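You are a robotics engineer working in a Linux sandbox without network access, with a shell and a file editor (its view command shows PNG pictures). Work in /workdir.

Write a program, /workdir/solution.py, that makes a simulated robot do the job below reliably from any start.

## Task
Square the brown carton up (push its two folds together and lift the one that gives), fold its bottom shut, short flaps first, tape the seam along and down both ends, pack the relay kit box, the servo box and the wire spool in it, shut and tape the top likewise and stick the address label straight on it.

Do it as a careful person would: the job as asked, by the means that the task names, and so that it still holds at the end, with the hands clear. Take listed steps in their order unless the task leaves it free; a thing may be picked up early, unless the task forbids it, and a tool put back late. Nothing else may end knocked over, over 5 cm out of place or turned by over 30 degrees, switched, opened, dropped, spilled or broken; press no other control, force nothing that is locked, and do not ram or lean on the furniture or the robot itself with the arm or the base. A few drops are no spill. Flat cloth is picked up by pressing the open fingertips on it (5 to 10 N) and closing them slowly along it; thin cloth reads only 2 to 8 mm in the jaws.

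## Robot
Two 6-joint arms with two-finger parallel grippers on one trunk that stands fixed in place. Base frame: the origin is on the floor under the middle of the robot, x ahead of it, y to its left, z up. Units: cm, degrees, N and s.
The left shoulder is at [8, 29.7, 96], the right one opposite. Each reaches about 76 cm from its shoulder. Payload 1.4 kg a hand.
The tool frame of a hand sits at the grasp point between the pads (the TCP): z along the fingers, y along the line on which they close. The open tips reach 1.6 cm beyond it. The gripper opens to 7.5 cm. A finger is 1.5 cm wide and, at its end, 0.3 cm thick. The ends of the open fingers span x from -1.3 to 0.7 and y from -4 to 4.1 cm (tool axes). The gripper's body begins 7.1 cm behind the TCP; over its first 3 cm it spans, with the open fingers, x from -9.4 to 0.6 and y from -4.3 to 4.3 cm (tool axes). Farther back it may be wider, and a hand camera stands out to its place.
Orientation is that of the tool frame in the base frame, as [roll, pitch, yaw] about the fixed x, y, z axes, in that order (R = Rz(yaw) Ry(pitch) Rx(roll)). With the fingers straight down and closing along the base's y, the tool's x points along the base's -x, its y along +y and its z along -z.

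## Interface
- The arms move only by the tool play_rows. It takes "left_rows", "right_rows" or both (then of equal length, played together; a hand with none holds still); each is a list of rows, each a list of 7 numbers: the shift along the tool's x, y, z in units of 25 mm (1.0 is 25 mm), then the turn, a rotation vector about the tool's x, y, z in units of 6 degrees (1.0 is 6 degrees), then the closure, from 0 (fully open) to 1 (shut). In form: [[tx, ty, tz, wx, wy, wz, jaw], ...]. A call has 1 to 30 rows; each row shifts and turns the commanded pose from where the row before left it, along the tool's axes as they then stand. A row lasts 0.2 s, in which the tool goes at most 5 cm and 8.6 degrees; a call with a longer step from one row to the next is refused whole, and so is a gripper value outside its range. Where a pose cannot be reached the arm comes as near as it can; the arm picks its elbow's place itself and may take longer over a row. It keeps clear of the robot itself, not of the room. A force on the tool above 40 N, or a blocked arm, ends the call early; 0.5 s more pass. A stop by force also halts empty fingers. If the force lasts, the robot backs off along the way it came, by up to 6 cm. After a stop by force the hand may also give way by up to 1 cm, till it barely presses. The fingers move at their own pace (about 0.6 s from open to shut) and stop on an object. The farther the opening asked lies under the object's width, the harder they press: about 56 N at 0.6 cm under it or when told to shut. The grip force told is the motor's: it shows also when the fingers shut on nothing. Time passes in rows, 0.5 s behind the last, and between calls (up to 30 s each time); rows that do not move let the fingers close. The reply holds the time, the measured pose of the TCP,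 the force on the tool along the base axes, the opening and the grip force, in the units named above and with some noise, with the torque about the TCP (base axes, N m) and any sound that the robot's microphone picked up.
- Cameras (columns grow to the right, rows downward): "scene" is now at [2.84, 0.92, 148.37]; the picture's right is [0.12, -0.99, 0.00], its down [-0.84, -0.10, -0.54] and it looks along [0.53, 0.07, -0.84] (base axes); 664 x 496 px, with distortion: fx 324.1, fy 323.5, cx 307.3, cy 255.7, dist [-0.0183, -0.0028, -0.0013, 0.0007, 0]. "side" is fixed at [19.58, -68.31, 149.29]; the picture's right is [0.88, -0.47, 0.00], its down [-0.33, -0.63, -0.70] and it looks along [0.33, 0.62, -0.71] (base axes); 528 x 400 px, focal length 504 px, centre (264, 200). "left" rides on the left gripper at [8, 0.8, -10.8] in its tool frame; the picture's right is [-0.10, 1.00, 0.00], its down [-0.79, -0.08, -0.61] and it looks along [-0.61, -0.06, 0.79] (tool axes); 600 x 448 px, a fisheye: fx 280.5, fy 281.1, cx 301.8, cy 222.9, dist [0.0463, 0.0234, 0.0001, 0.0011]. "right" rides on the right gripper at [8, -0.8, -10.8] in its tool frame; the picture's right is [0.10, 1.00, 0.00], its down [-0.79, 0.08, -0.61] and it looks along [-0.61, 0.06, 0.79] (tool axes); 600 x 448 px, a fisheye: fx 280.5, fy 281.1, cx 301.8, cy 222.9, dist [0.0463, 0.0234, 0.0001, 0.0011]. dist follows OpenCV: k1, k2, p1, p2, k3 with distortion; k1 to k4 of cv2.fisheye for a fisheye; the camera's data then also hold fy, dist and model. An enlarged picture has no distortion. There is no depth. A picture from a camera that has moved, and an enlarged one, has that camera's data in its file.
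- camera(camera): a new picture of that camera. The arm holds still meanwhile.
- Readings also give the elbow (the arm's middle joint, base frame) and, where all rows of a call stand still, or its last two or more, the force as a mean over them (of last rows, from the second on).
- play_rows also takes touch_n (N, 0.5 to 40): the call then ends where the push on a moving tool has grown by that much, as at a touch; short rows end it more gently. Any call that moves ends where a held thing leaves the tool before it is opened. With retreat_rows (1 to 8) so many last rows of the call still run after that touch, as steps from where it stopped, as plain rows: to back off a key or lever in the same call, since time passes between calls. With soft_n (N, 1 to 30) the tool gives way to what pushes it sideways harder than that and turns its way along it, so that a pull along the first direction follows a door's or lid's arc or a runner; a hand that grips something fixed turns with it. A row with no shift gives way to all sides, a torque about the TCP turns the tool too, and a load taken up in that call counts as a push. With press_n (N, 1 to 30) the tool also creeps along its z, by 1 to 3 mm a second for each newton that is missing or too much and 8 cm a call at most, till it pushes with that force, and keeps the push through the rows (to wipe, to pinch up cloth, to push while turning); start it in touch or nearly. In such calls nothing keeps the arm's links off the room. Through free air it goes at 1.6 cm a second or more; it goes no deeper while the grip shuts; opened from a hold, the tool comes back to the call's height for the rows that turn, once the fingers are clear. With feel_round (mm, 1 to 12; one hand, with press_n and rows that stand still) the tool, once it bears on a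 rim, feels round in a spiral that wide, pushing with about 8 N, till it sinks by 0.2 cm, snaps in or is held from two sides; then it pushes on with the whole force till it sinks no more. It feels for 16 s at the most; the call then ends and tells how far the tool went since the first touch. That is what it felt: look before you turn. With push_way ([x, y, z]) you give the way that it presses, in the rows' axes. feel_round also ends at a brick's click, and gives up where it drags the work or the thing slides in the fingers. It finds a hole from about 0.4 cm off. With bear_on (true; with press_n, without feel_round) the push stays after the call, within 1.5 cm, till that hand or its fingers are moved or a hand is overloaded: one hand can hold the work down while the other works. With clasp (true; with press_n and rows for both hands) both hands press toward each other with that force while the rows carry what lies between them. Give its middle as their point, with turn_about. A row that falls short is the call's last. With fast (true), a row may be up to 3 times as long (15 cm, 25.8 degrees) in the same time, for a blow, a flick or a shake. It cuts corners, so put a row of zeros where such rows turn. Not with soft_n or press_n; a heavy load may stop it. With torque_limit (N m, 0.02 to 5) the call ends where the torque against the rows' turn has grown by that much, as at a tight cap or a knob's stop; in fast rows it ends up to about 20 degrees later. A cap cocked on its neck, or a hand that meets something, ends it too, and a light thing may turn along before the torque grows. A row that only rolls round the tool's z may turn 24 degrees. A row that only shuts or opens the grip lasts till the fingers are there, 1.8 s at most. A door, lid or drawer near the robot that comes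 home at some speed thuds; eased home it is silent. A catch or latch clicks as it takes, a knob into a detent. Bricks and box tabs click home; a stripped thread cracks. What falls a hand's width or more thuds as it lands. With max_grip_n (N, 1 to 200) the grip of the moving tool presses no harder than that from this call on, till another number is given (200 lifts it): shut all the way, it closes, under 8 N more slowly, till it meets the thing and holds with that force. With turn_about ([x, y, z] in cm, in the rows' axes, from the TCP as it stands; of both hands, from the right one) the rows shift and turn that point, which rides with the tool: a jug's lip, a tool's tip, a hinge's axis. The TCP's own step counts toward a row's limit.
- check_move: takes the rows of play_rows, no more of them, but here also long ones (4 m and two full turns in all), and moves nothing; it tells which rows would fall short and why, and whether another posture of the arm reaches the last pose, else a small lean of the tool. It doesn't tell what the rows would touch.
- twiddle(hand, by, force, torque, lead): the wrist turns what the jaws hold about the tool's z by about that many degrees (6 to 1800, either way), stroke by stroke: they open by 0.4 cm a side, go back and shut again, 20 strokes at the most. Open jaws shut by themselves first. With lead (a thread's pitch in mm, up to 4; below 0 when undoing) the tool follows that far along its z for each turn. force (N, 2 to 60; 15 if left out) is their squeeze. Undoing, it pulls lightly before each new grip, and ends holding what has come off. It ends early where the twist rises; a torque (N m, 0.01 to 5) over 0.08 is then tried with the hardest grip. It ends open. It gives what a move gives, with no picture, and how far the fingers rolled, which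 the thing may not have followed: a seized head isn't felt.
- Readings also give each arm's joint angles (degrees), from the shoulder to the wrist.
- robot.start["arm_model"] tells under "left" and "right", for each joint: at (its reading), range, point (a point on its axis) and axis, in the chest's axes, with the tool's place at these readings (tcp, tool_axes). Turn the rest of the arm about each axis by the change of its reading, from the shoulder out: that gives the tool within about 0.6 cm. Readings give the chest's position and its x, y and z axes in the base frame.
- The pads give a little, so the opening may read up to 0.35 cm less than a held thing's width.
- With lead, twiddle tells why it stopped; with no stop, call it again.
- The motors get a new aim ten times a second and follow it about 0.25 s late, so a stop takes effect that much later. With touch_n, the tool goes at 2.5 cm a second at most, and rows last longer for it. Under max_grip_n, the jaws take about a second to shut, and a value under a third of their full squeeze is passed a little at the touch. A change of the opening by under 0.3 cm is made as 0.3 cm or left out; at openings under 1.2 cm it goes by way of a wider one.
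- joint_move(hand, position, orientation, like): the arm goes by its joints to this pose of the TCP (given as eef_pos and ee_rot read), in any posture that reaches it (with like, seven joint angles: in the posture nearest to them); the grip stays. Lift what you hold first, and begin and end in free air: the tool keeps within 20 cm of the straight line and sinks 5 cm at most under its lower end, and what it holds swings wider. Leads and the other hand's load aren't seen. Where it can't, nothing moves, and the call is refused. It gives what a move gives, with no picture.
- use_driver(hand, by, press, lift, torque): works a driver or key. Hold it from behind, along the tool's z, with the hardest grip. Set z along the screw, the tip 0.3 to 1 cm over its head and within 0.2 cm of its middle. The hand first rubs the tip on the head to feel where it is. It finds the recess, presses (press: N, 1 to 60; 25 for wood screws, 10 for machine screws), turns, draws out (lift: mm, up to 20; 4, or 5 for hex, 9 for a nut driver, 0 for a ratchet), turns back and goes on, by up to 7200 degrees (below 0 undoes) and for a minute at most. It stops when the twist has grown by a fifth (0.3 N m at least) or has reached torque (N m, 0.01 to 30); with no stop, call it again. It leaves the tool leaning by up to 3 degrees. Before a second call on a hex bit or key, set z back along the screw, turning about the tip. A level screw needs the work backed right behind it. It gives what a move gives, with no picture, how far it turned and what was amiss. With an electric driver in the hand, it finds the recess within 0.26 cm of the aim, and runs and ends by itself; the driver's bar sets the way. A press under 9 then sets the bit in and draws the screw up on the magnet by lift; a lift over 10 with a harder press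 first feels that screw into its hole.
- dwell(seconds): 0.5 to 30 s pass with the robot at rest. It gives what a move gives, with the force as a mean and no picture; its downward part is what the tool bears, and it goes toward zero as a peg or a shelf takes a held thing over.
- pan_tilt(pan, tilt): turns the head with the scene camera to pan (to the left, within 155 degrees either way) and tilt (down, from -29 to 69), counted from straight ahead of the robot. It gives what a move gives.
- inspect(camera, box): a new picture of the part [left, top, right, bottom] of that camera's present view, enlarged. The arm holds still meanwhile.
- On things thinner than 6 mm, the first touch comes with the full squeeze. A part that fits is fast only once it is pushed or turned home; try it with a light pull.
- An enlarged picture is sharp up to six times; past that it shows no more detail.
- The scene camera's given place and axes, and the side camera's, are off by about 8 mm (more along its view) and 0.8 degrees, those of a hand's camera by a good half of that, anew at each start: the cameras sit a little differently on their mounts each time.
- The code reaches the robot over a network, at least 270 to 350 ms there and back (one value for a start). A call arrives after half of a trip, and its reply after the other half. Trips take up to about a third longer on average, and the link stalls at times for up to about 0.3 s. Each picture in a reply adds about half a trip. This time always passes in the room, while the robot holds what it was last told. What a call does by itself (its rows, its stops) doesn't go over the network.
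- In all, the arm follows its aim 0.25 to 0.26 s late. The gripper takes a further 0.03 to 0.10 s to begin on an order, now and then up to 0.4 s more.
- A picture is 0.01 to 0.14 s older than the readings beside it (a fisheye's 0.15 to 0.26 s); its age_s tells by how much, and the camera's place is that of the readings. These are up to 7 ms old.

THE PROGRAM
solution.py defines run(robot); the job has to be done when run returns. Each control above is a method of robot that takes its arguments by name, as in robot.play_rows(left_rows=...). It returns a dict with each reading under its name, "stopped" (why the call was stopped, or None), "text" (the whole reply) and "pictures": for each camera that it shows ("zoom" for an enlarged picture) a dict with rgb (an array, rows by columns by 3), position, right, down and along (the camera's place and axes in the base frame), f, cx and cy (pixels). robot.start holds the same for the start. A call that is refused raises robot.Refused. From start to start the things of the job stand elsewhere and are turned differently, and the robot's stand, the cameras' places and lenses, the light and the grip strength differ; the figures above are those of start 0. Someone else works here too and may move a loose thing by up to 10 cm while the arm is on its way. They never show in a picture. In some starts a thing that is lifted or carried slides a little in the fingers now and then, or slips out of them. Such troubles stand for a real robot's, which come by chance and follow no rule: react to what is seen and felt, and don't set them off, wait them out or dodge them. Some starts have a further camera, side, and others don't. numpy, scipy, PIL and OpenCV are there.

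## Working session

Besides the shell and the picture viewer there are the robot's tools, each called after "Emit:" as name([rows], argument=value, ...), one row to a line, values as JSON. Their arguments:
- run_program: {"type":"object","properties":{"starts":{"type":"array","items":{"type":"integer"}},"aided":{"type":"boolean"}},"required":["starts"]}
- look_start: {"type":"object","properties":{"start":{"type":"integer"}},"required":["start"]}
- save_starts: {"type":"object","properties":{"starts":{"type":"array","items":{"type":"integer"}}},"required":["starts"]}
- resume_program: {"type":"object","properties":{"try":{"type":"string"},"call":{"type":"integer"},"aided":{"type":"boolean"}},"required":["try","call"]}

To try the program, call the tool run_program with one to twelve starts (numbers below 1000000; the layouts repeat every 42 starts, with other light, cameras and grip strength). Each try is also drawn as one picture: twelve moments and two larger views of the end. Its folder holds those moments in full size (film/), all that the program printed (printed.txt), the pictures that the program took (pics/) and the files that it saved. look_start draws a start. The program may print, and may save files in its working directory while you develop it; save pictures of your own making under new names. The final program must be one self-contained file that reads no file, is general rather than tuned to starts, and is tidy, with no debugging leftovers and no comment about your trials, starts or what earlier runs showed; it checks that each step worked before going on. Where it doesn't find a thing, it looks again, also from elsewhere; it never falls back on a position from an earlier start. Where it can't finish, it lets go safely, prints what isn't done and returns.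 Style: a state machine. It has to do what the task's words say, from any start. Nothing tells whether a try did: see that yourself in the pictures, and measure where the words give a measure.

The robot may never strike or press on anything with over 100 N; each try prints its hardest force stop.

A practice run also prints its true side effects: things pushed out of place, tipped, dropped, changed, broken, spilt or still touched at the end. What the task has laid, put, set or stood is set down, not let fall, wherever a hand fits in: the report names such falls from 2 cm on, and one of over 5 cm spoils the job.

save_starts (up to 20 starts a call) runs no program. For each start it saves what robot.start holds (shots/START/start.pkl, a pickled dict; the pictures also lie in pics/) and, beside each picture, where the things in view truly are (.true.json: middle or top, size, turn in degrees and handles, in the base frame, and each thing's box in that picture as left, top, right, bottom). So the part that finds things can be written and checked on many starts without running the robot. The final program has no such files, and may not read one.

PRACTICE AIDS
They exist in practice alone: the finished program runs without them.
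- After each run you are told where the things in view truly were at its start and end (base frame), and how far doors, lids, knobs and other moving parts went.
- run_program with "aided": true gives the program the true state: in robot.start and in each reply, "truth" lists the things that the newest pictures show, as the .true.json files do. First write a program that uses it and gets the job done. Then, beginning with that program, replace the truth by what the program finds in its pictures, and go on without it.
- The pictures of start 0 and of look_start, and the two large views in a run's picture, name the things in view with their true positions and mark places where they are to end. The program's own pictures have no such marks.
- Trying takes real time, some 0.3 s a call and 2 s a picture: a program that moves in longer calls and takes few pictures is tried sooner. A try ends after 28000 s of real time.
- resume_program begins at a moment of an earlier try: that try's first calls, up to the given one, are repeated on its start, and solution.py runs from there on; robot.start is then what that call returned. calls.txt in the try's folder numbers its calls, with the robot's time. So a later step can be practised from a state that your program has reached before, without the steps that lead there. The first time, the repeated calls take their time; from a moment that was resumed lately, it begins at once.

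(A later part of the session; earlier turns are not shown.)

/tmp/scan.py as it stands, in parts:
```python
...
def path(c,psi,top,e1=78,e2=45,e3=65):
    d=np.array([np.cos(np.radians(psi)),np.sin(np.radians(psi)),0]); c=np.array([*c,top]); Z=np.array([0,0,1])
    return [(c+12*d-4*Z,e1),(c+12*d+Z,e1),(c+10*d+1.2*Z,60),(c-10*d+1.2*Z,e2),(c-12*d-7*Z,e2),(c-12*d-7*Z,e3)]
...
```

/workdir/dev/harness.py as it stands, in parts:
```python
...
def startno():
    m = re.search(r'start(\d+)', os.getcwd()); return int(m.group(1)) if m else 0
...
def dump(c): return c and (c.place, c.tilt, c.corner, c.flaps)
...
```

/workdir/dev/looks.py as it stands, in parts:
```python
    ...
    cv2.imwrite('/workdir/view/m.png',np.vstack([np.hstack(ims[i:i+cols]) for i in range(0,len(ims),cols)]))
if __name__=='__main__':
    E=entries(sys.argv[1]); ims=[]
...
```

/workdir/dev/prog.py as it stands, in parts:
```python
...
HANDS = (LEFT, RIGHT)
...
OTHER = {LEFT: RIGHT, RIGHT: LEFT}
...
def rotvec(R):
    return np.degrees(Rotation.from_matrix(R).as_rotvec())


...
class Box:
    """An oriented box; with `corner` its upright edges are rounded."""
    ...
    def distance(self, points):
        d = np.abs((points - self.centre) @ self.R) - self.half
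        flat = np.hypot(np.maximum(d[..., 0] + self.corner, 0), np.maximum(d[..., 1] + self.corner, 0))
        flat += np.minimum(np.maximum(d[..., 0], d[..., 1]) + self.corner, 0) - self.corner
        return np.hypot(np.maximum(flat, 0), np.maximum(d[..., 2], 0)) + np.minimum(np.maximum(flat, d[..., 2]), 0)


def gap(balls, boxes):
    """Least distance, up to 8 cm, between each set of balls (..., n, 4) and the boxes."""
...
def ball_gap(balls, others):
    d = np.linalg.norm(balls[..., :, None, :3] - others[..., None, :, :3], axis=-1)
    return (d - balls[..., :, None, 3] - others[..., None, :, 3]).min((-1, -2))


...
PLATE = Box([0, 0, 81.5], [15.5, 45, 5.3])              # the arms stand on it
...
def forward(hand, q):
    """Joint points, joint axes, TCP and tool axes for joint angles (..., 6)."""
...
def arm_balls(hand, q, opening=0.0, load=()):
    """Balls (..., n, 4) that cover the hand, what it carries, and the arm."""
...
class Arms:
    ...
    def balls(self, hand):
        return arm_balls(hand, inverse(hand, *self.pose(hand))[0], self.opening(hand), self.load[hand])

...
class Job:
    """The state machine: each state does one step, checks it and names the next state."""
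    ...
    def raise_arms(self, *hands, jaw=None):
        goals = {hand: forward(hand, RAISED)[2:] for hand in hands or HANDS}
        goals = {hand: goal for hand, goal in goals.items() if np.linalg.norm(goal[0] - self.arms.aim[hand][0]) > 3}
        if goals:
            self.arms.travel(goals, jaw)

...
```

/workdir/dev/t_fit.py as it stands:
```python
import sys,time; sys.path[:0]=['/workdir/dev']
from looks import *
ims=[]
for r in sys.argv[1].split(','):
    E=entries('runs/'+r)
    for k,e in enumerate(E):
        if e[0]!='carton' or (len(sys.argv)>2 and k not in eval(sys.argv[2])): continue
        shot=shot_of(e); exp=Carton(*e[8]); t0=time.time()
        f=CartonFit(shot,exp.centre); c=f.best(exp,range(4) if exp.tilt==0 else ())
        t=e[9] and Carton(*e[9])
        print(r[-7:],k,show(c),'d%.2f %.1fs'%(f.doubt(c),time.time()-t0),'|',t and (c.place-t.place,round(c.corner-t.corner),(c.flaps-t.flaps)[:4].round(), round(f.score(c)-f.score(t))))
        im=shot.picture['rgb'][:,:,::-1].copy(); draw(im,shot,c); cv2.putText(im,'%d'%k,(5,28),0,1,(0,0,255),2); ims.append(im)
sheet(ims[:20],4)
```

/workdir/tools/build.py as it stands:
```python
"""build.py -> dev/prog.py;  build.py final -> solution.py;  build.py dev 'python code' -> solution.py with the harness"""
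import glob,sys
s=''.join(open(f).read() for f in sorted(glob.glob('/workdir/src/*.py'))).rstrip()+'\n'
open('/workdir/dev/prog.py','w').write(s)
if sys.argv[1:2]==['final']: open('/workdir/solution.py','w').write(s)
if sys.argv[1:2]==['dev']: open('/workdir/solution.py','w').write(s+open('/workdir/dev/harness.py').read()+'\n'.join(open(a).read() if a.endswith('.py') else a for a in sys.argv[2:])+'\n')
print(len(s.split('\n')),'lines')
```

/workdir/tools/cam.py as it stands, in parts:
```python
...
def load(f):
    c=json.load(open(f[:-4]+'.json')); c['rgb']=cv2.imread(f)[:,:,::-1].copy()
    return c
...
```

```bash
cd /workdir
cat runs/052_start18/printed.txt | tail -20; grep -n -i "body\|posture" runs/052_start18/calls.txt runs/052_start0/calls.txt | cut -c1-400 | head; head -c 1500 runs/052_start18/calls.txt; ls runs/052_start18; cat runs/052_start0/printed.txt | tail; cat dev/mock2.py
```

```text
square_up @20 t=44
  no truth
  true [ 33.4 -14.4 -88.1] t90 c2 f[0 0 0 0 0 0 0 0] off [-1.6  0.6 -4.1]
  FAILED the carton has been moved
square_up @25 t=56
  no truth
  STOP@30 stopped in row 5 (left hand): the force on the tool changed by as much as was asked; the commanded pose now li
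  STOP@31 stopped in row 7 (right hand): the force on the tool passed its limit at 40 N (the readings are from after the
  SHORT@42 right hand out of reach, approached as far as the arm can: row 4 (row 4: the arm would meet the robot's body; short by 0.4 cm and 1.0 degree
  SHORT@43 right hand out of reach, approached as far as the arm can: row 1 (row 1: the arm would meet the robot's body; short by 0.8 cm and 2.0 degree
  SHORT@44 right hand out of reach, approached as far as the arm can: row 1 (row 1: the arm would meet the robot's body; short by 1.0 cm and 2.0 degree
  SHORT@45 right hand out of reach, approached as far as the arm can: row 1 (row 1: the arm would meet the robot's body; short by 0.9 cm and 0.0 degree
  no truth
stand_up @57 t=117
  no truth
  SHORT@59 right hand out of reach, approached as far as the arm can: row 20 (row 20: the arm would meet the robot's body; short by 0.8 cm and 0.0 degr
  SHORT@60 right hand out of reach, approached as far as the arm can: row 1 (row 1: the arm would meet the robot's body; short by 1.7 cm and 3.0 degree
  SHORT@61 right hand out of reach, approached as far as the arm can: row 19 (row 19: the arm would meet the robot's body; short by 1.8 cm and 5.0 degr
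  FAILED an arm is blocked
end stand_up @62 t=131
1 1.0 s play_rows
2 5.3 s play_rows
3 6.7 s pan_tilt
4 7.1 s camera
5 8.9 s pan_tilt
6 9.2 s camera
7 11.2 s pan_tilt
8 11.6 s camera
9 13.9 s pan_tilt
10 14.2 s camera
11 17.5 s play_rows
12 17.8 s inspect
13 24.1 s play_rows
14 30.3 s play_rows
15 30.7 s inspect
16 32.5 s play_rows
17 35.5 s play_rows
18 37.6 s play_rows
19 43.3 s play_rows
20 44.3 s play_rows
21 44.6 s inspect
22 49.9 s play_rows
23 50.2 s inspect
24 55.3 s play_rows
25 56.3 s play_rows
26 56.7 s inspect
27 62.4 s play_rows
28 62.7 s inspect
29 64.3 s play_rows
30 66.1 s play_rows
31 68.3 s play_rows
32 69.5 s play_rows
33 70.8 s play_rows
34 72.0 s play_rows
35 73.2 s play_rows
36 74.5 s play_rows
37 76.1 s play_rows
38 77.7 s play_rows
39 79.4 s play_rows
40 81.0 s play_rows
41 82.7 s play_rows
42 84.4 s play_rows
43 85.4 s play_rows
44 86.5 s play_rows
45 87.5 s play_rows
46 90.0 s play_rows
47 91.7 s play_rows
48 93.3 s play_rows
49 94.9 s play_rows
50 96.6 s play_rows
51 98.2 s play_rows
52 105.0 s dwell
53 108.5 s play_rows
54 110.2 s play_rows
55 115.7 s play_rows
56 116.0 s inspect
57 117.2 s play_rows
58 117.5 s inspect
59 124.6 s play_rows
60 125.6 s play_rows
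61 130.3 s play_rows
62 131.3 s play_rows
63 136.4 s play_rows
64 139.9 s pan_tilt
calls.txt
film
film.png
looks.pkl
pics
printed.txt
solution.py
state3.pkl
  FAILED the carton has been moved
stand_up @51 t=101
  no truth
  no truth
true_up @62 t=127
  no truth
  true [ 40.8  -4.8 -75.6] t0 c64 f[ 0  0 -1  0  1 -1  0 -1] off [-0.2 -1.8  2.4]
  FAILED the carton has been moved
end true_up @67 t=140
  SHORT@68 right hand out of reach, approached as far as the arm can: row 14 (row 14: the arm can't take that pose from this posture; short by 1.5 cm a
"""kinematic dry run of solution.py (dev build) on layouts: python3 dev/mock2.py STATE s1 s2 ..."""
import sys,os,tempfile,time,types,io,contextlib
sys.path.insert(0,'/workdir/dev')
import layouts
import numpy as np
M=types.ModuleType('sol'); exec(compile(open('/workdir/solution.py').read(),'/workdir/solution.py','exec'),M.__dict__)
from scipy.spatial.transform import Rotation
class Robot:
    class Refused(Exception): pass
    def __init__(s):
        s.P={h:M.forward(h,M.RAISED)[2:] for h in M.HANDS}; s.j={h:0 for h in M.HANDS}; s.t=0; s.start=s.rep()
    def rep(s,stopped=None):
        r=dict(time_s=s.t,stopped=stopped,text='heard: rip, snap',pictures={})
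        for h in M.HANDS:
            r[h+'_eef_pos']=list(s.P[h][0]); r[h+'_ee_rot']=list(Rotation.from_matrix(s.P[h][1]).as_euler('xyz',degrees=True)); r[h+'_grip_width']=max(.3,7.5*(1-s.j[h])); r[h+'_grip_force']=0; r[h+'_force']=[0,0,0]; r[h+'_torque']=[0,0,0]
        return r
    def play_rows(s,**k):
        for h in M.HANDS:
            for w in k.get(h+'_rows',[]):
                assert np.linalg.norm(w[:3])<=2.001 and np.linalg.norm(w[3:6])<=8.6/6 and 0<=w[6]<=1,w
                p,R=s.P[h]; s.P[h]=(p+R@w[:3]*2.5,R@M.turn(np.array(w[3:6])*6)); s.j[h]=w[6]
                m=M.inverse(h,*s.P[h])[1]
                if m<0: s.bad=min(getattr(s,'bad',0),m)
        s.t+=.8+.2*max(len(k.get(h+'_rows',[])) for h in M.HANDS)
        return s.rep()
    def dwell(s,seconds): s.t+=seconds; return s.rep()
class MockJob(M.Job):
    def look(s,expected): s.carton=expected; s.robot.t+=1.5
    def bring(s,*a,**k):
        p=M.Job.bring(s,*a,**k); print(' [%s %.1f]'%(s.carton.place.round(0),p.score),end=''); return p
if os.path.exists('/workdir/dev/mock_extra.py'): exec(open('/workdir/dev/mock_extra.py').read())
for n in map(int,sys.argv[2:]):
    job=MockJob(Robot()); r,flat=layouts.layout(n); job.room.places,job.room.edge=r.places,r.edge; job.carton=M.Carton(flat.place,90,2); job.gun_home=r.places['gun']
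    st='square_up'; print(n,end=''); c0=time.process_time()
    for k in range(40):
        if not st or st==sys.argv[1]: break
        t0=time.process_time(); print(' |',st,end='')
        try: st=getattr(job,st)()
        except M.Failed as e: print(' FAILED',e,end=''); break
        if time.process_time()-t0>6: print(' (%.0fs)'%(time.process_time()-t0),end='')
        if getattr(job.robot,'bad',0): print(' REACH%.0f'%job.robot.bad,end=''); job.robot.bad=0
    print('  t=%d cpu=%d'%(job.robot.t,time.process_time()-c0),flush=True)
```

```bash
cd /workdir; cat > /tmp/probe.py <<'E'
def run(robot):
    job = Job(robot); job.raise_arms(); arms = job.arms; rng = np.random.default_rng(startno()); out = []
    robot.pan_tilt(pan=150, tilt=-25)
    while len(out) < 700:
        hand = HANDS[len(out) % 2]
        q = rng.uniform([-30, -40, 30, -85, 10, -115], [110, 100, 172, 85, 170, 115])
        p, R = forward(hand, q)[2:]
        if not (15 < p[0] < 55 and 74 < p[2] < 112): continue
        b = arm_balls(hand, q, 7.5); g = gap(b, [PLATE])
        if (b[:, 2] - b[:, 3]).min() < 73 or g < -1 or (g > 7 and rng.random() < .93): continue
        if ball_gap(b, arms.balls(OTHER[hand])) < 8: continue
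        a = arms.aim[hand]
        row = [*map(float, a[1].T @ (p - a[0]) / 2.5), *map(float, rotvec(a[1].T @ R) / 6), 0.0]
        try: t = robot.check_move(**{hand + '_rows': [row]})['text']
        except robot.Refused as e: t = 'REF ' + str(e)
        out.append((hand, q, t))
    pickle.dump(out, open('probe.pkl', 'wb'))
E
python3 tools/build.py dev /tmp/probe.py
```

```text
1465 lines
```

Emit:
run_program(starts=[11,53])

```text
start 11: the program ran to its end; ended at 281 s after 702 calls; force stops 0; side effects: none; picture: runs/053_start11/film.png
truly, at the start (base frame, cm): brown carton middle [44.5, -8.5, 74.2], turned -90.0 degrees; relay kit box middle [50.6, 24.2, 75.5], turned -28.0 degrees; brown carton inside top [40.0, -8.5, 81.8], turned -90.0 degrees; servo box middle [30.6, 17.1, 75.7], turned 8.0 degrees; wire spool middle [39.3, 26.0, 75.6], turned 77.0 degrees; address label middle [55.5, 12.5, 81.5], turned -90.0 degrees; brown carton left bottom flap middle [36.0, -5.5, 74.8], turned to 0.0 degrees (shut 90.0, open 0.0); brown carton front bottom flap middle [35.6, -8.5, 74.2], turned to 0.0 degrees (shut 90.0, open 0.0); brown carton left wall middle [44.5, -5.5, 74.8], turned to 2.0 degrees (shut 90.0, open 0.0); brown carton back bottom flap middle [35.6, -23.5, 75.1], turned to 0.0 degrees (shut 90.0, open 0.0); brown carton right bottom flap middle [36.0, -26.5, 74.4], turned to -0.0 degrees (shut 90.0, open 0.0); brown carton back wall middle [44.5, -23.5, 75.1], turned to 178.0 degrees (shut 90.0, open 0.0); brown carton left top flap middle [53.0, -5.5, 74.8], turned to 0.0 degrees (shut 90.0, open 0.0); brown carton right wall middle [44.5, -26.5, 74.4], turned to 2.0 degrees (shut 90.0, open 0.0); brown carton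 front top flap middle [53.4, -8.5, 74.2], turned to 0.0 degrees (shut 90.0, open 0.0); label feeder middle [58.1, 12.5, 77.7], turned -90.0 degrees
truly, at the end (base frame, cm): brown carton middle [44.5, -8.5, 74.2], turned -90.0 degrees; relay kit box middle [50.6, 24.2, 75.5], turned -28.0 degrees; brown carton inside top [40.0, -8.5, 81.8], turned -90.0 degrees; servo box middle [30.6, 17.1, 75.7], turned 8.0 degrees; wire spool middle [39.3, 26.0, 75.6], turned 77.0 degrees; address label middle [55.5, 12.5, 81.5], turned -90.0 degrees
truly, parts that move: brown carton left bottom flap turns from 90 (shut) to 0 (open) degrees: 0 at the start, 0 to 0 on the way, 0 at the end; brown carton front bottom flap turns from 90 (shut) to 0 (open) degrees: 0 at the start, 0 to 0 on the way, 0 at the end; brown carton left wall turns from 90 (shut) to 0 (open) degrees: 2 at the start, 2 to 2 on the way, 2 at the end; brown carton back bottom flap turns from 90 (shut) to 0 (open) degrees: 0 at the start, 0 to 0 on the way, 0 at the end; brown carton right bottom flap turns from 90 (shut) to 0 (open) degrees: -0 at the start, -0 to -0 on the way, -0 at the end; brown carton back wall turns from 90 (shut) to 0 (open) degrees: 178 at the start, 178 to 178 on the way, 178 at the end; brown carton left top flap turns from 90 (shut) to 0 (open) degrees: 0 at the start, 0 to 0 on the way, 0 at the end; brown carton right wall turns from 90 (shut) to 0 (open) degrees: 2 at the start, 2 to 2 on the way, 2 at the end

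start 53: the program ran to its end; ended at 244 s after 702 calls; force stops 0; side effects: none; picture: runs/053_start53/film.png
truly, at the start (base frame, cm): relay kit box middle [50.6, 24.2, 75.5], turned -28.0 degrees; brown carton inside top [40.0, -8.5, 81.8], turned -90.0 degrees; servo box middle [30.6, 17.1, 75.7], turned 8.0 degrees; wire spool middle [39.3, 26.0, 75.6], turned 77.0 degrees; address label middle [55.5, 12.5, 81.5], turned -90.0 degrees; brown carton left bottom flap middle [36.0, -5.5, 74.8], turned to 0.0 degrees (shut 90.0, open 0.0); brown carton front bottom flap middle [35.6, -8.5, 74.2], turned to 0.0 degrees (shut 90.0, open 0.0); brown carton back bottom flap middle [35.6, -23.5, 75.1], turned to 0.0 degrees (shut 90.0, open 0.0); brown carton left wall middle [44.5, -5.5, 74.8], turned to 2.0 degrees (shut 90.0, open 0.0); brown carton right bottom flap middle [36.0, -26.5, 74.4], turned to -0.0 degrees (shut 90.0, open 0.0); brown carton back wall middle [44.5, -23.5, 75.1], turned to 178.0 degrees (shut 90.0, open 0.0); brown carton right wall middle [44.5, -26.5, 74.4], turned to 2.0 degrees (shut 90.0, open 0.0); brown carton left top flap middle [53.0, -5.5, 74.8], turned to 0.0 degrees (shut 90.0, open 0.0); brown carton front top flap middle [53.4, -8.5, 74.2], turned to 0.0 degrees (shut 90.0, open 0.0); label feeder middle [58.1, 12.5, 77.7], turned -90.0 degrees; brown carton back top flap middle [53.4, -23.5, 75.1], turned to 0.0 degrees (shut 90.0, open 0.0)
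truly, at the end (base frame, cm): relay kit box middle [50.6, 24.2, 75.5], turned -28.0 degrees; brown carton inside top [40.0, -8.5, 81.8], turned -90.0 degrees; servo box middle [30.6, 17.1, 75.7], turned 8.0 degrees; wire spool middle [39.3, 26.0, 75.6], turned 77.0 degrees; address label middle [55.5, 12.5, 81.5], turned -90.0 degrees
truly, parts that move: brown carton left bottom flap turns from 90 (shut) to 0 (open) degrees: 0 at the start, 0 to 0 on the way, 0 at the end; brown carton front bottom flap turns from 90 (shut) to 0 (open) degrees: 0 at the start, 0 to 0 on the way, 0 at the end; brown carton back bottom flap turns from 90 (shut) to 0 (open) degrees: 0 at the start, 0 to 0 on the way, 0 at the end; brown carton left wall turns from 90 (shut) to 0 (open) degrees: 2 at the start, 2 to 2 on the way, 2 at the end; brown carton right bottom flap turns from 90 (shut) to 0 (open) degrees: -0 at the start, -0 to -0 on the way, -0 at the end; brown carton back wall turns from 90 (shut) to 0 (open) degrees: 178 at the start, 178 to 178 on the way, 178 at the end; brown carton right wall turns from 90 (shut) to 0 (open) degrees: 2 at the start, 2 to 2 on the way, 2 at the end; brown carton left top flap turns from 90 (shut) to 0 (open) degrees: 0 at the start, 0 to 0 on the way, 0 at the end
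```

```bash
cd /workdir; cat > dev/t_body.py <<'E'
import sys,pickle,collections; sys.path[:0]=['/workdir/dev']
from prog import *
np.set_printoptions(precision=1,suppress=True,linewidth=200,legacy='1.25')
D=sum((pickle.load(open('/workdir/runs/053_start%d/probe.pkl'%s,'rb')) for s in (11,53)),[])
if __name__=='__main__':
    C=collections.Counter(re.sub(r'[-\d.]+','#',t)[:200] for h,q,t in D)
    for k,v in C.most_common(12): print(v,k)
    rows=[]
    for h,q,t in D:
        b=arm_balls(h,q,7.5); d=PLATE.distance(b[:,:3])-b[:,3]
        rows.append((d.min(),'body' in t,h,int(d.argmin()),b[d.argmin()],q))
    for lo in range(-1,9): print(lo,sum(lo<=r[0]<lo+1 and r[1] for r in rows),sum(lo<=r[0]<lo+1 for r in rows))
E
python3 dev/t_body.py
```

```text
1123 every row is in reach
63 left hand would fall short: row # (row #: the arm would meet the robot's body; short by # cm and # degrees; no clear posture reaches the last pose from here; it does with the tool turned by [#, #, #] 
51 left hand would fall short: row # (row #: joint # at its end (# is at the shoulder); short by # cm and # degrees; another posture of the arm reaches the last pose)
47 right hand would fall short: row # (row #: the arm would meet the robot's body; short by # cm and # degrees; no clear posture reaches the last pose from here; it does with the tool turned by [#, #, #]
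43 right hand would fall short: row # (row #: joint # at its end (# is at the shoulder); short by # cm and # degrees; another posture of the arm reaches the last pose)
15 right hand would fall short: row # (row #: the arm would meet the robot's body; short by # cm and # degrees; no clear posture reaches the last pose from here)
12 left hand would fall short: row # (row #: the arm would meet the robot's body; short by # cm and # degrees; no clear posture reaches the last pose from here)
10 left hand would fall short: row # (row #: joint # at its end (# is at the shoulder); short by # cm and # degrees; no clear posture reaches the last pose from here; it does with the tool turned by [#, 
9 right hand would fall short: row # (row #: joint # at its end (# is at the shoulder); short by # cm and # degrees; no clear posture reaches the last pose from here; it does with the tool turned by [#,
6 left hand would fall short: row # (row #: joint # at its end (# is at the shoulder); short by # cm and # degrees; no clear posture reaches the last pose from here)
6 right hand would fall short: row # (row #: the arm would meet the robot's body; short by # cm and # degrees; another posture of the arm reaches the last pose)
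5 right hand would fall short: row # (row #: joint # at its end (# is at the shoulder); short by # cm and # degrees; no clear posture reaches the last pose from here)
-1 64 105
0 39 123
1 17 138
2 10 133
3 7 147
4 5 148
5 4 175
6 1 229
7 0 20
8 0 35
```

```bash
cd /workdir; cat > /tmp/b.py <<'E'
import sys; sys.path[:0]=['/workdir/dev']
from t_body import *
for h,q,t in D:
    b=arm_balls(h,q,7.5); d=PLATE.distance(b[:,:3])-b[:,3]
    if 'body' in t and d.min()>1.2:
        k=d.argmin(); base=np.hypot(b[:-5,0]-6,abs(b[:-5,1])-30)-b[:-5,3]; j=base.argmin()
        print(h[0],q.round(),'d%.1f'%d.min(),k,b[k],'| base',j,b[j],'%.1f'%base[j],re.search(r'short by ([\d.]+)',t).group(1))
E
python3 /tmp/b.py
```

```text
l [ 33. -24. 158.  63. 165.  22.] d4.3 15 [16.9 35.4 92.1  1.2] | base 49 [  4.5  31.  121.7   3.7] -1.9 6.6
l [ 22. -22. 156.  67. 153.  24.] d2.6 1 [15.  40.9 89.6  0.2] | base 49 [  4.9  30.5 122.1   3.7] -2.5 9.1
r [103.  -3. 138.  24. 151. -51.] d3.7 20 [ 6.4 -2.5 91.8  1.3] | base 48 [  5.1 -26.3 127.5   3.7] 0.1 4.6
l [-20.  29. 147.  54.  12. -41.] d2.2 33 [19.2 26.4 86.8  1.5] | base 42 [ 9.9 28.5 92.   1.9] 2.3 11.3
l [ -4. -27. 163.  19.  61.  23.] d3.9 33 [20.1 27.8 89.7  1.5] | base 50 [  6.3  30.  117.2   3.7] -3.4 3.5
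l [ 25. -27. 144.  43.  60.  -6.] d4.9 1 [16.2 12.  92.   0.2] | base 50 [  6.5  29.8 120.7   3.7] -3.1 3.6
r [ 67.  -0. 137.  80. 148.  69.] d4.8 14 [ 18.8 -19.6  91.8   1.2] | base 48 [  8.1 -25.2 127.4   3.7] 1.5 8.3
l [ 56. -33. 144.  80. 133.  73.] d4.6 1 [18.6 26.  90.5  0.2] | base 50 [  4.9  31.6 120.5   3.7] -1.8 5.3
r [ 10.  -9. 151.  42. 164.  22.] d5.1 42 [ 11.  -32.2  93.8   1.9] | base 48 [  7.5 -29.7 126.8   3.7] -2.1 6.8
r [ 16.   9. 166.   0. 146. -66.] d1.4 14 [ 18.1 -38.2  84.8   1.2] | base 48 [ 17.4 -26.7 124.    3.7] 8.2 0.6
r [ 27.  13. 153.  81. 160.  86.] d1.4 14 [ 16.9 -35.9  89.    1.2] | base 42 [  5.6 -30.   91.9   1.9] -1.5 15.1
r [107.  -9. 145.  31. 150. -22.] d2.8 2 [14.7 -8.3 89.8  0.2] | base 48 [  5.7 -29.  127.2   3.7] -2.7 2.8
l [ 24. -11. 137.  70. 143.  23.] d6.8 1 [20.7 35.7 91.5  0.2] | base 48 [  5.5  30.2 127.5   3.7] -3.1 2.6
l [ 15. -19. 160.  16.  48.  -5.] d1.2 42 [11.1 26.3 89.9  1.9] | base 49 [  6.3  29.9 121.8   3.7] -3.4 12.1
l [  3. -40. 156.  31. 149.  29.] d2.9 42 [14.2 30.3 91.6  1.9] | base 51 [  6.4  30.  115.4   3.7] -3.3 5.1
r [101.  -0. 136.  54. 154.   3.] d3.8 18 [10.7 -7.  91.8  1.2] | base 48 [  5.  -24.9 127.5   3.7] 1.5 2.0
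r [ 50.  32. 145. -45.  57. -66.] d1.3 20 [18.1  0.5 82.9  1.3] | base 48 [ 19.8 -13.5 120.3   3.7] 17.8 1.1
l [ 28. -39. 166.  54. 166. -43.] d2.9 21 [16.8 34.6 90.9  1.3] | base 51 [  6.3  29.8 112.9   3.7] -3.4 0.4
r [ -4. -27. 154.  40.  77.  12.] d2.6 15 [ 18.9 -31.9  88.6   1.2] | base 50 [  6.7 -30.1 118.9   3.7] -3.0 9.3
l [106. -11. 152.  84. 143.  45.] d3.7 19 [11.7 20.2 91.7  1.2] | base 48 [  5.8  29.2 126.7   3.7] -2.9 10.2
l [ 24. -19. 153.  57. 165.  14.] d5.6 15 [18.6 35.8 92.8  1.2] | base 49 [  6.   30.  122.5   3.7] -3.7 5.1
r [ 23.  10. 149.  44. 149.  26.] d2.8 33 [ 19.7 -30.1  87.6   1.5] | base 42 [ 10.  -29.3  92.5   1.9] 2.2 12.2
l [ 24. -31. 168.  26. 157.   5.] d2.3 42 [ 7.1 33.7 91.   1.9] | base 50 [  4.8  30.5 116.    3.7] -2.4 10.8
r [ -5. -19. 150.  55.  27.  -4.] d3.7 1 [ 16.5 -16.8  90.7   0.2] | base 49 [  6.2 -30.  123.    3.7] -3.5 5.6
r [-15. -10. 156.  60.  21. -30.] d1.7 15 [ 15.5 -22.8  89.7   1.2] | base 48 [  7.3 -30.4 126.4   3.7] -2.4 11.8
r [ 49. -27. 150.  75. 138. -56.] d5.8 20 [ 12.8 -28.7  93.9   1.3] | base 50 [  6.4 -29.5 119.5   3.7] -3.1 1.6
l [ 36. -21. 150.  49. 124.  -6.] d1.9 9 [17.9 27.4 88.   0.8] | base 49 [  5.3  30.5 122.8   3.7] -2.8 4.0
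l [ 46. -23. 149.  46. 118.  19.] d1.7 9 [17.9 20.3 87.4  0.8] | base 49 [  4.7  31.4 122.8   3.7] -1.8 10.4
l [ 17.  12. 166.  -1. 168. -10.] d1.7 31 [18.7 34.8 85.7  1.5] | base 42 [ 9.1 34.3 90.7  1.9] 3.4 8.8
l [ 34.  42. 143.  75. 167.  18.] d1.3 43 [20.  20.4 85.4  3.2] | base 42 [ 15.6  27.8 101.1   1.9] 7.9 1.6
l [  5.  16. 146.  45. 157.   1.] d1.7 15 [18.4 38.5 86.7  1.2] | base 42 [12.9 33.7 97.5  1.9] 5.9 2.5
r [ 14.   5. 154.  20.  75.  10.] d1.4 42 [ 10.8 -25.3  90.1   1.9] | base 42 [ 10.8 -25.3  90.1   1.9] 4.9 14.0
l [ 80. -25. 138.  73. 127.  11.] d4.6 1 [14.4 22.  91.7  0.2] | base 50 [  6.3  28.4 121.9   3.7] -2.1 3.3
l [ 50. -29. 165.  83. 160.   0.] d3.0 21 [14.4 33.1 91.1  1.3] | base 50 [  5.8  30.3 116.7   3.7] -3.3 2.2
l [100. -37. 149.  68. 124. -31.] d3.2 3 [13.8 22.9 90.3  0.2] | base 51 [  5.7  28.5 117.3   3.7] -2.2 3.3
l [ 25.  -5. 153.  45. 149.  29.] d3.4 31 [19.6 29.5 89.5  1.5] | base 48 [  9.5  28.3 126.6   3.7] 0.2 12.2
r [ -7.  25. 136.  78. 168.  65.] d2.3 8 [ 18.2 -44.8  88.4   0.8] | base 42 [ 12.2 -32.8  93.    1.9] 5.0 9.3
r [-14. -32. 155.  71.  72.  94.] d1.3 3 [ 11.1 -21.1  88.4   0.2] | base 50 [  4.9 -29.7 118.5   3.7] -2.6 7.4
l [ -8. -20. 158.  61.  53. 102.] d1.8 22 [16.9 29.3 89.7  1.5] | base 49 [  5.8  30.  122.    3.7] -3.5 7.0
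r [ 22. -26. 151.  72. 134. -73.] d6.0 20 [ 12.1 -31.9  94.1   1.3] | base 50 [  7.1 -29.6 119.5   3.7] -2.5 2.9
```

```bash
cd /workdir; cat > /tmp/b.py <<'E'
import sys; sys.path[:0]=['/workdir/dev']
from t_body import *
D=[d for d in D if 'at its end' not in d[2]]
B=np.array([arm_balls(h,q,7.5)[:-10] for h,q,t in D]); y=np.array(['body' in t for h,q,t in D])
def boxes(v): return [Box([0,0,v[1]-5],[v[0],v[6],5])]+[Box([v[2],30*s,v[4]-10],[v[3],v[3],10],corner=v[3]) for s in (1,-1)]+[Box([0,0,110],[v[5],v[7],40],corner=3)]
def loss(v):
    g=gap(B,boxes(v)); return (np.log1p(np.exp(3*g[y])).sum()*3+np.log1p(np.exp(-3*g[~y])).sum())
r=optimize.minimize(loss,[15.5,87,6,9,103,6,45,6],method='Powell'); print(r.x); g=gap(B,boxes(r.x))
print(np.sort(g[y])[-15:],np.sort(g[~y])[:30],(g[~y]<0).sum())
for k in np.flatnonzero(y&(g>.3)): 
    d=np.min([b.distance(B[k][:,:3])-B[k][:,3] for b in boxes(r.x)],0); print(D[k][0],D[k][1].round(),g[k].round(1),d.argmin(),B[k][d.argmin()],re.search(r'short by ([\d.]+)',D[k][2]).group(1))
E
python3 /tmp/b.py
```

```text
[ 16.6  85.7   3.7   8.  101.3  -0.5  39.8   3.4]
[-0.1 -0.1 -0.  -0.   0.   0.1  0.2  0.2  0.2  0.2  0.3  0.6  0.6  0.9  1.4] [-2.3 -1.9 -1.5 -1.  -0.9 -0.9 -0.9 -0.8 -0.8 -0.8 -0.7 -0.7 -0.7 -0.7 -0.6 -0.6 -0.6 -0.6 -0.6 -0.5 -0.5 -0.4 -0.4 -0.3 -0.3 -0.3 -0.3 -0.3 -0.3 -0.2] 46
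left [  3. -40. 156.  31. 149.  29.] 0.6 42 [14.2 30.3 91.6  1.9] 5.1
right [ 86.   6. 170. -56. 158. -40.] 0.6 14 [ 18.4 -10.2  86.1   1.2] 0.7
right [ 93. -33. 156.  34. 157.  48.] 0.9 42 [  5.8 -19.4  89.6   1.9] 0.6
left [ 80. -25. 138.  73. 127.  11.] 1.4 42 [  6.9  28.7 104.6   1.9] 3.3
```

```bash
cd /workdir
cat dev/ex.py; echo ------; awk '/^def run/,0' runs/046_start11/solution.py
```

```text
from d import *
def others(b): return [v for k,v in b.env.items() if k!='carton']
def park(b,hands=HANDS):
    for h in hands: b.travel(h,tip_at(A(32,28*SIGN[h],101),pointing(-20*SIGN[h],60)))
def yaw_by_flap(b,c1,psi1,ks=(0,90,180,270),ztop=99.1):
    c,a,d=b.truth('pre',quiet=True); psi0=heading(-d)
    t=np.linspace(0,1,5); F=rz(psi0+(psi1-psi0)*t); Cc=c+(A(*c1,c[2])-c)*t[:,None]
    best=(-9,)
    for h in HANDS:
        k,al,lean,fl=grid(ks,(-3,0,3),range(-60,61,10),(0,180))
        half=np.where(k%180==0,10.8,7.8); G=rz(k-90)
        P=(G@np.stack([al,half,0*k+ztop-1.7-c[2]],-1)[...,None])[...,0]; Rl=G@ry(lean)@DOWN@rz(fl)
        p=Cc[None]+np.einsum('tij,nj->nti',F,P); R=F[None]@Rl[:,None]
        r=np.minimum(np.minimum(room_for(h,p,R,others(b),3),room_for(h,p[:,:1],R[:,:1],[b.env['carton']],3,skip=22)),2)-np.abs(lean)/100; i=r.argmax(); print(h,r[i],k[i],al[i],lean[i],fl[i])
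        if r[i]>best[0]: best=(r[i],h,p[i],R[i])
    _,h,p,R=best
    b.travel(h,(p[0]-4.5*R[0][:,2],R[0]),jaw=.5); b.line(h,(p[0],R[0]),step=1.5); b.grip(h,1)
    b.line(h,*zip(p+[0,0,.2],R),step=1.5); b.grip(h,.6); b.line(h,(p[-1]-4*R[-1][:,2]+[0,0,2],R[-1])); b.mem['c']=(Cc[-1],a,-rz(psi1)@X); b.env['carton']=Box(Cc[-1],[10.9,7.9,12.7],rz(psi1)); return b.truth('yawed')
def arc(hinge,n,ang,r=5.5):
    ang=np.array(ang,float)[:,None]; return hinge+r*(cos(ang)*Z-sin(ang)*n)+.4*(cos(ang)*n+sin(ang)*Z)
def choose(b,h,P,n,boxes,lean=.3):
    yaw,pit,roll=grid(range(-180,180,15),range(30,91,10),range(-90,91,30)); R=pointing(yaw,pit,roll)
    ok=R[:,:,2]@n<-lean; yaw,pit,roll,R=yaw[ok],pit[ok],roll[ok],R[ok]
    r=room_for(h,P[None]-(R@TIP)[:,None],R[:,None],others(b)+boxes,0,skip=8)
    i=r.argmax(); print(h,round(r[i],1),yaw[i],pit[i],roll[i]); return R[i]
BETA=20; UG=3.
def gripR(beta=BETA,flip=-1):
    z=A(sin(beta),0,-cos(beta)); y=A(0,flip,0); return np.c_[np.cross(y,z),y,z]
GB=np.array([(x,0,0,2) for x in (-4.5,-1.5)]+[(12.6+3*cos(a),3.2+3*sin(a),0,2.9) for a in range(0,360,60)]+[(19.5,-1,0,2.6),(23.45,-2.2,1.5,1.3),(23.45,-2.2,-1.5,1.3)],float)
def gload(): return np.c_[(GB[:,:3]-[UG,0,0])@gripR(),GB[:,3]]
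ROLLER=A(23.45-UG,-2.2,0)@gripR(); COG=A(12-UG,1.5,0)@gripR()
def gunG(psi,e): return rz(psi)@ry(e)@rx(90)
def gun(P,psi,e): R=gunG(psi,e)@gripR(); return A(*P)-R@ROLLER,R
def gcmd(P,psi,e,f=(0,0,0),W=4.2):
    return pressing('right',pressing('right',gun(P,psi,e),[0,0,W],COG),f,ROLLER)
def gtrue(b):
    t=b.T.get('red tape gun')
    if not t: return None
    d=np.array(t['centre'])-t['handles'][0]; e=np.degrees(np.arctan2(-d[2],np.hypot(d[0],d[1])))+10.8
    return np.array(t['handles'][0])+gunG(t['yaw'],e)@A(23.45,-2.2,0),t['yaw'],round(e),t['tilt']
def gmeas(b):
    p,R=b.pose('right'); G=R@gripR().T; return p+R@ROLLER,round(heading(np.cross(Z,G[:,2]))),round(np.degrees(np.arctan2(-G[2,0],G[2,1]))),round(np.degrees(np.arcsin(G[2,2])))
def get_gun(b):
    h='right'; roll=A(49.1,-43.6,76.6); P=lambda yaw:(roll+rz(yaw)@A(-9.2,-3.2,0),pointing(yaw,90))
    p,R=P(2); b.travel(h,(p+[0,0,6],R),jaw=.2); b.line(h,(p,R),step=1.5); b.grip(h,1)
    b.line(h,*[(P(y)[0]+[0,0,.5],P(y)[1]) for y in (2,20,40,57)],step=1.5); b.line(h,P(57)); b.grip(h,.2); b.shift(h,[0,0,8])
    for k in ('roll','handle','nose'): b.env.pop(k)
    b.truth('turned',('scene','side'),quiet=True); t=b.T.get('red tape gun',dict(yaw=53,handles=[[44.5,-55.2,76.9]])); G=rz(t['yaw']+4); p=np.array(t['handles'][0])+G@[2.8,-.3,-.2]; R=G@gripR()
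    b.travel(h,(p-7*R[:,2],R)); b.line(h,(p,R),step=1.5); print('gun',b.grip(h,1)); b.load[h]=gload(); b.shift(h,[0,0,10],step=1.5)

def panel(hinge,n,ang,half,ln=7.5):
    u=cos(ang)*Z-sin(ang)*n; w=np.cross(Z,n); return Box(hinge+u*ln/2,[half,ln/2,.17],np.c_[w,u,np.cross(w,u)])
def choose2(b,h,hinge,n,half,angs,r,boxes):
    yaw,pit,roll=grid(range(-180,180,15),range(30,91,10),range(-105,106,15)); R=pointing(yaw,pit,roll); sc=np.full(len(R),3.); P=arc(hinge,n,angs,r)
    for x,an in zip(P,angs):
        k=np.flatnonzero(sc>0); p=(x-R[k]@TIP)[:,None]; B=others(b)+boxes+[panel(hinge,n,an,half)]
        q,m=inverse(h,p[:,0],R[k]); ok=m>0; sc[k[~ok]]=-1; k=k[ok]; S=arm_balls(h,q[ok])
        sc[k]=np.minimum.reduce([sc[k],m[ok]/6,gap(S[:,22:],B),3*gap(S[:,8:22],B)+.5])
    i=sc.argmax(); print(h,round(sc[i],1),yaw[i],pit[i],roll[i]); return R[i]
def fold_long(b,ztop=91.5):
    c,a,d=b.truth('pre',quiet=True); top=A(c[0],c[1],ztop); w=np.cross(Z,d); w*=np.sign(w[1])
    H={h:top+SIGN[h]*w*7.6+[0,0,.25] for h in HANDS}; N={h:SIGN[h]*w for h in HANDS}; R={}
    for h in HANDS:
        B=[Box(top+[0,0,-5],[10.5,7.5,5],np.c_[d,w,Z]),Box(top-N[h]*11,[30,10,40],np.c_[d,w,Z])]
        R[h]=choose2(b,h,H[h],N[h],10.5,[-20,0,45,90],5,B)
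        b.travel(h,tip_at(arc(H[h],N[h],[-20])[0]+N[h],R[h]),jaw=1)
    def go(*ang,**k): b.follow([{h:tip_at(arc(H[h],N[h],[x],5)[0],R[h]) for h in HANDS} for x in ang],step=1.2,**k)
    go(-5,20); go(45); b.truth('45'); b.show('45'); go(70,88,96); b.robot.dwell(seconds=15); b.truth('long down'); b.show('down'); go(60,30,0); b.truth('long back')

def pinch(b,s,ztop=91.5,wd=2.2,hold=3):
    c,a,d=b.truth('pre',quiet=True); w=np.cross(Z,d); top=A(c[0],c[1],ztop); F=np.c_[d,w,Z]; n=s*d; hinge=top+n*10.6; best=(-9,)
    longs=[Box(top+k*7.65*w+[0,0,-1],[10.5,.2,8.7],F) for k in (1,-1)]
    for h in HANDS:
        off,lean,fl=grid(np.arange(-5,5.1,.5),range(-25,26,5),(0,180)); R=F@rx(lean)@DOWN@rz(90+fl)
        P=np.stack([hinge-n*1.8+[0,0,3],hinge-n*1.8+[0,0,-3],hinge-n*.7+[0,0,-3]]); p=P[None]+off[:,None,None]*w-(R@TIP)[:,None]
        r=room_for(h,p,R[:,None],others(b)+longs,7); i=r.argmax()
        if r[i]>best[0]: best=(r[i],h,p[i],R[i],off[i],lean[i],fl[i])
    r,h,p,R=best[:4]; print(h,r,best[4:])
    b.travel(h,(p[0]+[0,0,5],R),jaw=.05) if inverse(h,p[0]+[0,0,5],R)[1]>0 else b.travel(h,(p[0],R),jaw=.05)
    b.line(h,(p[0],R),(p[1],R),step=1.2); b.truth('in')
    b.line(h,(p[2],R),step=.15,jaw=1-wd/7.5,jaws_over=(0,1)); b.robot.dwell(seconds=hold); b.truth('pinched'); b.show('p',h)
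    b.line(h,(p[1],R),step=.3,jaw=.05,jaws_over=(0,1)); b.line(h,(p[0]+[0,0,1],R),step=1.5); b.truth('out')

def gtrue(b):
    t=b.T.get('red tape gun')
    if not t: return None
    H=np.array(t['handles'][0]); d=np.array(t['centre'])-H; G0=b.pose('right')[1]@gripR().T
    def res(v):
        G=turn(v)@G0; hd=A(cos(t['yaw']),sin(t['yaw']),0)
        return np.r_[(G@A(9.4,1.8,0)-d)/.05,(G[2,2]-cos(t['tilt']))/.006,np.cross(hd,G[:,0])[2]/.006,v/10]
    G=turn(optimize.least_squares(res,np.zeros(3)).x)@G0
    return H+G@A(23.45,-2.94,0),round(heading(np.cross(Z,G[:,2]))),round(np.degrees(np.arctan2(-G[2,0],G[2,1]))),round(np.degrees(np.arcsin(G[2,2])))

def put_gun(b,yaw=57,H=(44.5,-55.2,76.9)):
    h='right'; G=rz(yaw); p=A(*H)+G@[2.8,-.3,-.2]; R=G@gripR(); up=lambda z,W=4.2:pressing(h,(p+[0,0,z],R),[0,0,W],COG)
    b.travel(h,up(9)); b.line(h,up(2.5),step=1.); b.line(h,up(0,2),up(-.2,0),step=.4); b.show('gun down',h); b.grip(h,.2); b.load[h]=(); b.line(h,(p-8*R[:,2],R),step=1.5)
    b.truth('gun',('scene','side'),quiet=True); t=b.T.get('red tape gun'); print(t)
    if t:
        G=rz(t['yaw']); H=np.array(t['handles'][0]); b.env.update(roll=Box(H+G@A(12.6,3.2,0),[5.3,5.3,3],corner=5.3),handle=Box(H,[6.3,1.1,2.5],G),nose=Box(H+G@A(20.5,-1,0),[4.5,3,2.8],G))
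------
def run(robot):
    b=Dev(robot); c,a,d=A(46.6,-14,86.6),Z,-rz(-43)@X; psi=heading(-d); w=np.cross(Z,-d); top=A(c[0],c[1],92.1)
    L=lambda P:A((P-top)@d,(P-top)@w,P[2]-92.1); M=lambda:L(gmeas(b)[0])
    def rep(tag,pic=False):
        b.truth(tag,('side',)); g=gtrue(b); m=gmeas(b)
        print('    true',g and (L(g[0]),g[1:]),'meas',L(m[0]),m[1:],b.reply['right_force'])
        if pic: b.zoom('side',m[0]+[0,0,1],14)
    def C(s,z,e,f=(0,0,0)):  # measured coordinates
        return gcmd(top+s*d+[0,0,z]+1.0*w,psi+2,e-3,f)
    def G(*a,**k): b.line('right',C(*a),**k)
    G(-14,-4,92,7*d,step=.5); rep('press'); s0=M()[0]
    G(s0,-1.5,92,7*d,step=.5); rep('up'); s0=M()[0]; z=-1.5
    for k in range(15):
        z+=.3; G(s0,z,92,5*d,step=.5); print(round(z,1),M())
        if M()[0]>s0+1.6: break
    s,_,z=M(); G(s+.5,z,90,[0,0,-6],step=.5); rep('down',1); z=M()[2]
    G(-3,z,80,[0,0,-7],step=.7); rep('top'); b.zoom('side',top-10.8*d-[0,0,3],7)
    R=pointing(psi-35,35); P=top+6.3*d
    b.line('left',tip_at(P+[0,0,.5],R),step=.5); b.line('left',tip_at(P+[0,0,3],R),step=.5)
    R2=pointing(psi-50,25,-40); P2=top+6*d+6*w
    b.line('left',tip_at(P2+[0,0,3],R2),step=1.,jaw=1); b.line('left',pressing('left',tip_at(P2+[0,0,.5],R2),[0,0,-15]),step=.5); rep('side')
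    G(7,z+1,30,[0,0,-8],step=.7); rep('top'); s=7; z0=M()[2]
    for k in range(15):
        s+=.5; G(s,z0,30,[0,0,-8],step=.5); print(s,M())
        if M()[2]<z0-.8: break
    s,_,z=M(); G(s,z0-2.6,30,step=.5); rep('off')
    G(s,z0-2.8,30,-7*d,step=.5); rep('wall',1); s=M()[0]
    G(s,z0-7,30,-7*d,step=.5); rep('wall',1)
    for e in (36,42,48,54):
        G(s,z0-7,e,-5*d,step=.5); rep('cut%d'%e)
    b.shift('right',6*d+[0,0,4],step=1); b.shift('right',[0,0,8]); b.line('left',tip_at(P2+[0,0,.5],R2),step=.5); b.shift('left',[0,0,5])
    b.env['carton']=Box(c+[0,0,-3.5],[10.9,7.9,9.2],rz(psi))
    b.travel('left',tip_at(A(32,28,101),pointing(-20,60)))
    b.travel('right',gun(A(50,-42,88),-30,60))
    b.zoom('scene',top-[0,0,3],17)
```

```bash
cd /workdir; cat runs/046_start11/printed.txt | cut -c1-220 | tail -75; grep -n "def rel\|def touch\|def gun\|def line\|def jline" -A9 dev/d.py | head -70
```

```text
press bbf:87 fbf:90 lbf:91 lw:90 rbf:91 c [ 46.6 -14.   86.6] ax [0. 0. 1.] L 137 Lz -0.00
    true (array([-12.17,   0.35,  -4.42]), (-42, 92, 0)) meas [-13.84   1.08  -4.01] (-40, 89, 0) [9.9, -3.8, -1.2]
  | heard: rip
up bbf:89 fbf:90 lbf:91 lw:90 rbf:91 c [ 46.4 -13.6  86.9] ax [-0.02  0.02  1.  ] L 137 Lz -0.03
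    true (array([-11.85,  -0.07,  -1.94]), (-42, 92, 1)) meas [-13.28   0.79  -1.55] (-40, 89, 0) [-6.3, -1.3, -9.3]
-1.2 [-13.33   0.93  -1.45]
-0.9 [-13.35   0.95  -1.1 ]
  | heard: rip
-0.6 [-13.3    1.06  -0.66]
-0.3 [-13.28   1.03  -0.15]
0.0 [-13.26   1.05   0.1 ]
0.3 [-13.27   1.01   0.57]
  | heard: rip
0.6 [-13.11   1.12   0.99]
0.9 [-8.85  0.63  1.28]
  | heard: rip
down bbf:89 fbf:90 lbf:92 lw:90 rbf:92 c [ 46.6 -13.9  86.6] ax [0. 0. 1.] L 136 Lz 0.00
    true (array([-4.03, -0.09,  1.15]), (-41, 94, 0)) meas [-6.17  0.65  1.24] (-40, 91, 0) [5.0, -2.2, 8.5]
  | heard: rip, rip
top bbf:89 btf:4 fbf:90 lbf:92 lw:90 rbf:92 C [41.6, -19.1, 86.6]
    true (array([-1.75,  0.94,  1.22]), (-43, 79, -1)) meas [-3.61  1.66  1.87] (-41, 76, -1) [4.8, -0.1, 8.8]
side bbf:90 btf:2 fbf:90 lbf:90 lw:90 rbf:92 c [ 46.8 -13.8  86.6] ax [0. 0. 1.] L 137 Lz 0.00
    true (array([-1.7 ,  0.78,  1.12]), (-42, 79, -1)) meas [-3.61  1.54  1.82] (-41, 76, -1) [1.7, -1.4, 7.0]
  | heard: rip
top bbf:90 fbf:90 lbf:90 lw:90 rbf:92 c [ 46.8 -13.8  86.6] ax [0. 0. 1.] L 137 Lz 0.00
    true (array([ 6.36, -0.57,  1.36]), (-43, 25, 1)) meas [6.4  0.61 2.8 ] (-41, 25, 1) [1.4, -4.1, 3.4]
  | heard: rip
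7.5 [7.17 0.73 2.85]
8.0 [7.7  0.74 2.82]
8.5 [8.21 0.76 2.81]
  | heard: rip
9.0 [8.76 0.77 2.82]
9.5 [9.23 0.72 2.78]
10.0 [9.53 0.66 2.79]
10.5 [10.15  0.69  2.78]
11.0 [12.87  1.27 -0.05]
off bbf:90 fbf:90 lbf:90 lw:89 rbf:92 c [ 46.8 -13.8  86.6] ax [0. 0. 1.] L 137 Lz 0.00
    true (array([13.61,  0.26, -2.03]), (-42, 29, -1)) meas [13.32  1.19 -0.18] (-41, 28, 0) [-0.3, -1.0, -0.3]
wall bbf:90 fbf:90 lbf:90 lw:90 rbf:92 c [ 46.8 -13.8  86.6] ax [0. 0. 1.] L 137 Lz 0.00
    true (array([12.11, -1.19, -1.28]), (-45, 27, 0)) meas [11.43 -0.43  0.8 ] (-44, 25, 1) [-2.4, 1.7, -0.7]
  | heard: rip
wall bbf:90 fbf:90 lbf:90 lw:90 rbf:92 c [ 47.6 -14.   86.6] ax [0. 0. 1.] L 140 Lz 0.00
    true (array([11.27, -0.99, -6.01]), (-44, 29, 0)) meas [10.56 -0.21 -3.87] (-43, 26, 1) [-5.2, 2.5, 0.3]
cut36 bbf:90 fbf:90 lbf:90 lw:90 rbf:92 c [ 47.6 -14.   86.6] ax [0. 0. 1.] L 140 Lz 0.00
    true (array([11.27, -0.71, -5.91]), (-44, 34, 0)) meas [10.4   0.17 -3.72] (-43, 32, 0) [-2.1, 2.8, -8.9]
cut42 bbf:90 fbf:90 lbf:90 lw:90 rbf:92 c [ 47.6 -14.   86.6] ax [0. 0. 1.] L 140 Lz 0.00
    true (array([11.09, -0.67, -5.53]), (-44, 39, 0)) meas [10.17  0.21 -3.55] (-43, 37, 0) [-3.1, 3.2, -8.6]
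cut48 bbf:90 fbf:90 lbf:90 lw:90 rbf:92 c [ 47.7 -14.   86.6] ax [0. 0. 1.] L 140 Lz 0.00
    true (array([11.31, -0.63, -5.55]), (-44, 45, 0)) meas [ 9.96  0.2  -3.54] (-43, 43, 0) [-2.6, 2.9, -9.3]
  | heard: snap
cut54 bbf:90 fbf:90 lbf:90 lw:90 rbf:92 c [ 47.7 -14.   86.6] ax [0. 0. 1.] L 140 Lz 0.00
    true (array([11.33, -0.51, -5.49]), (-45, 51, 0)) meas [ 9.89  0.33 -3.6 ] (-43, 49, 0) [-3.7, 2.7, -9.2]
```

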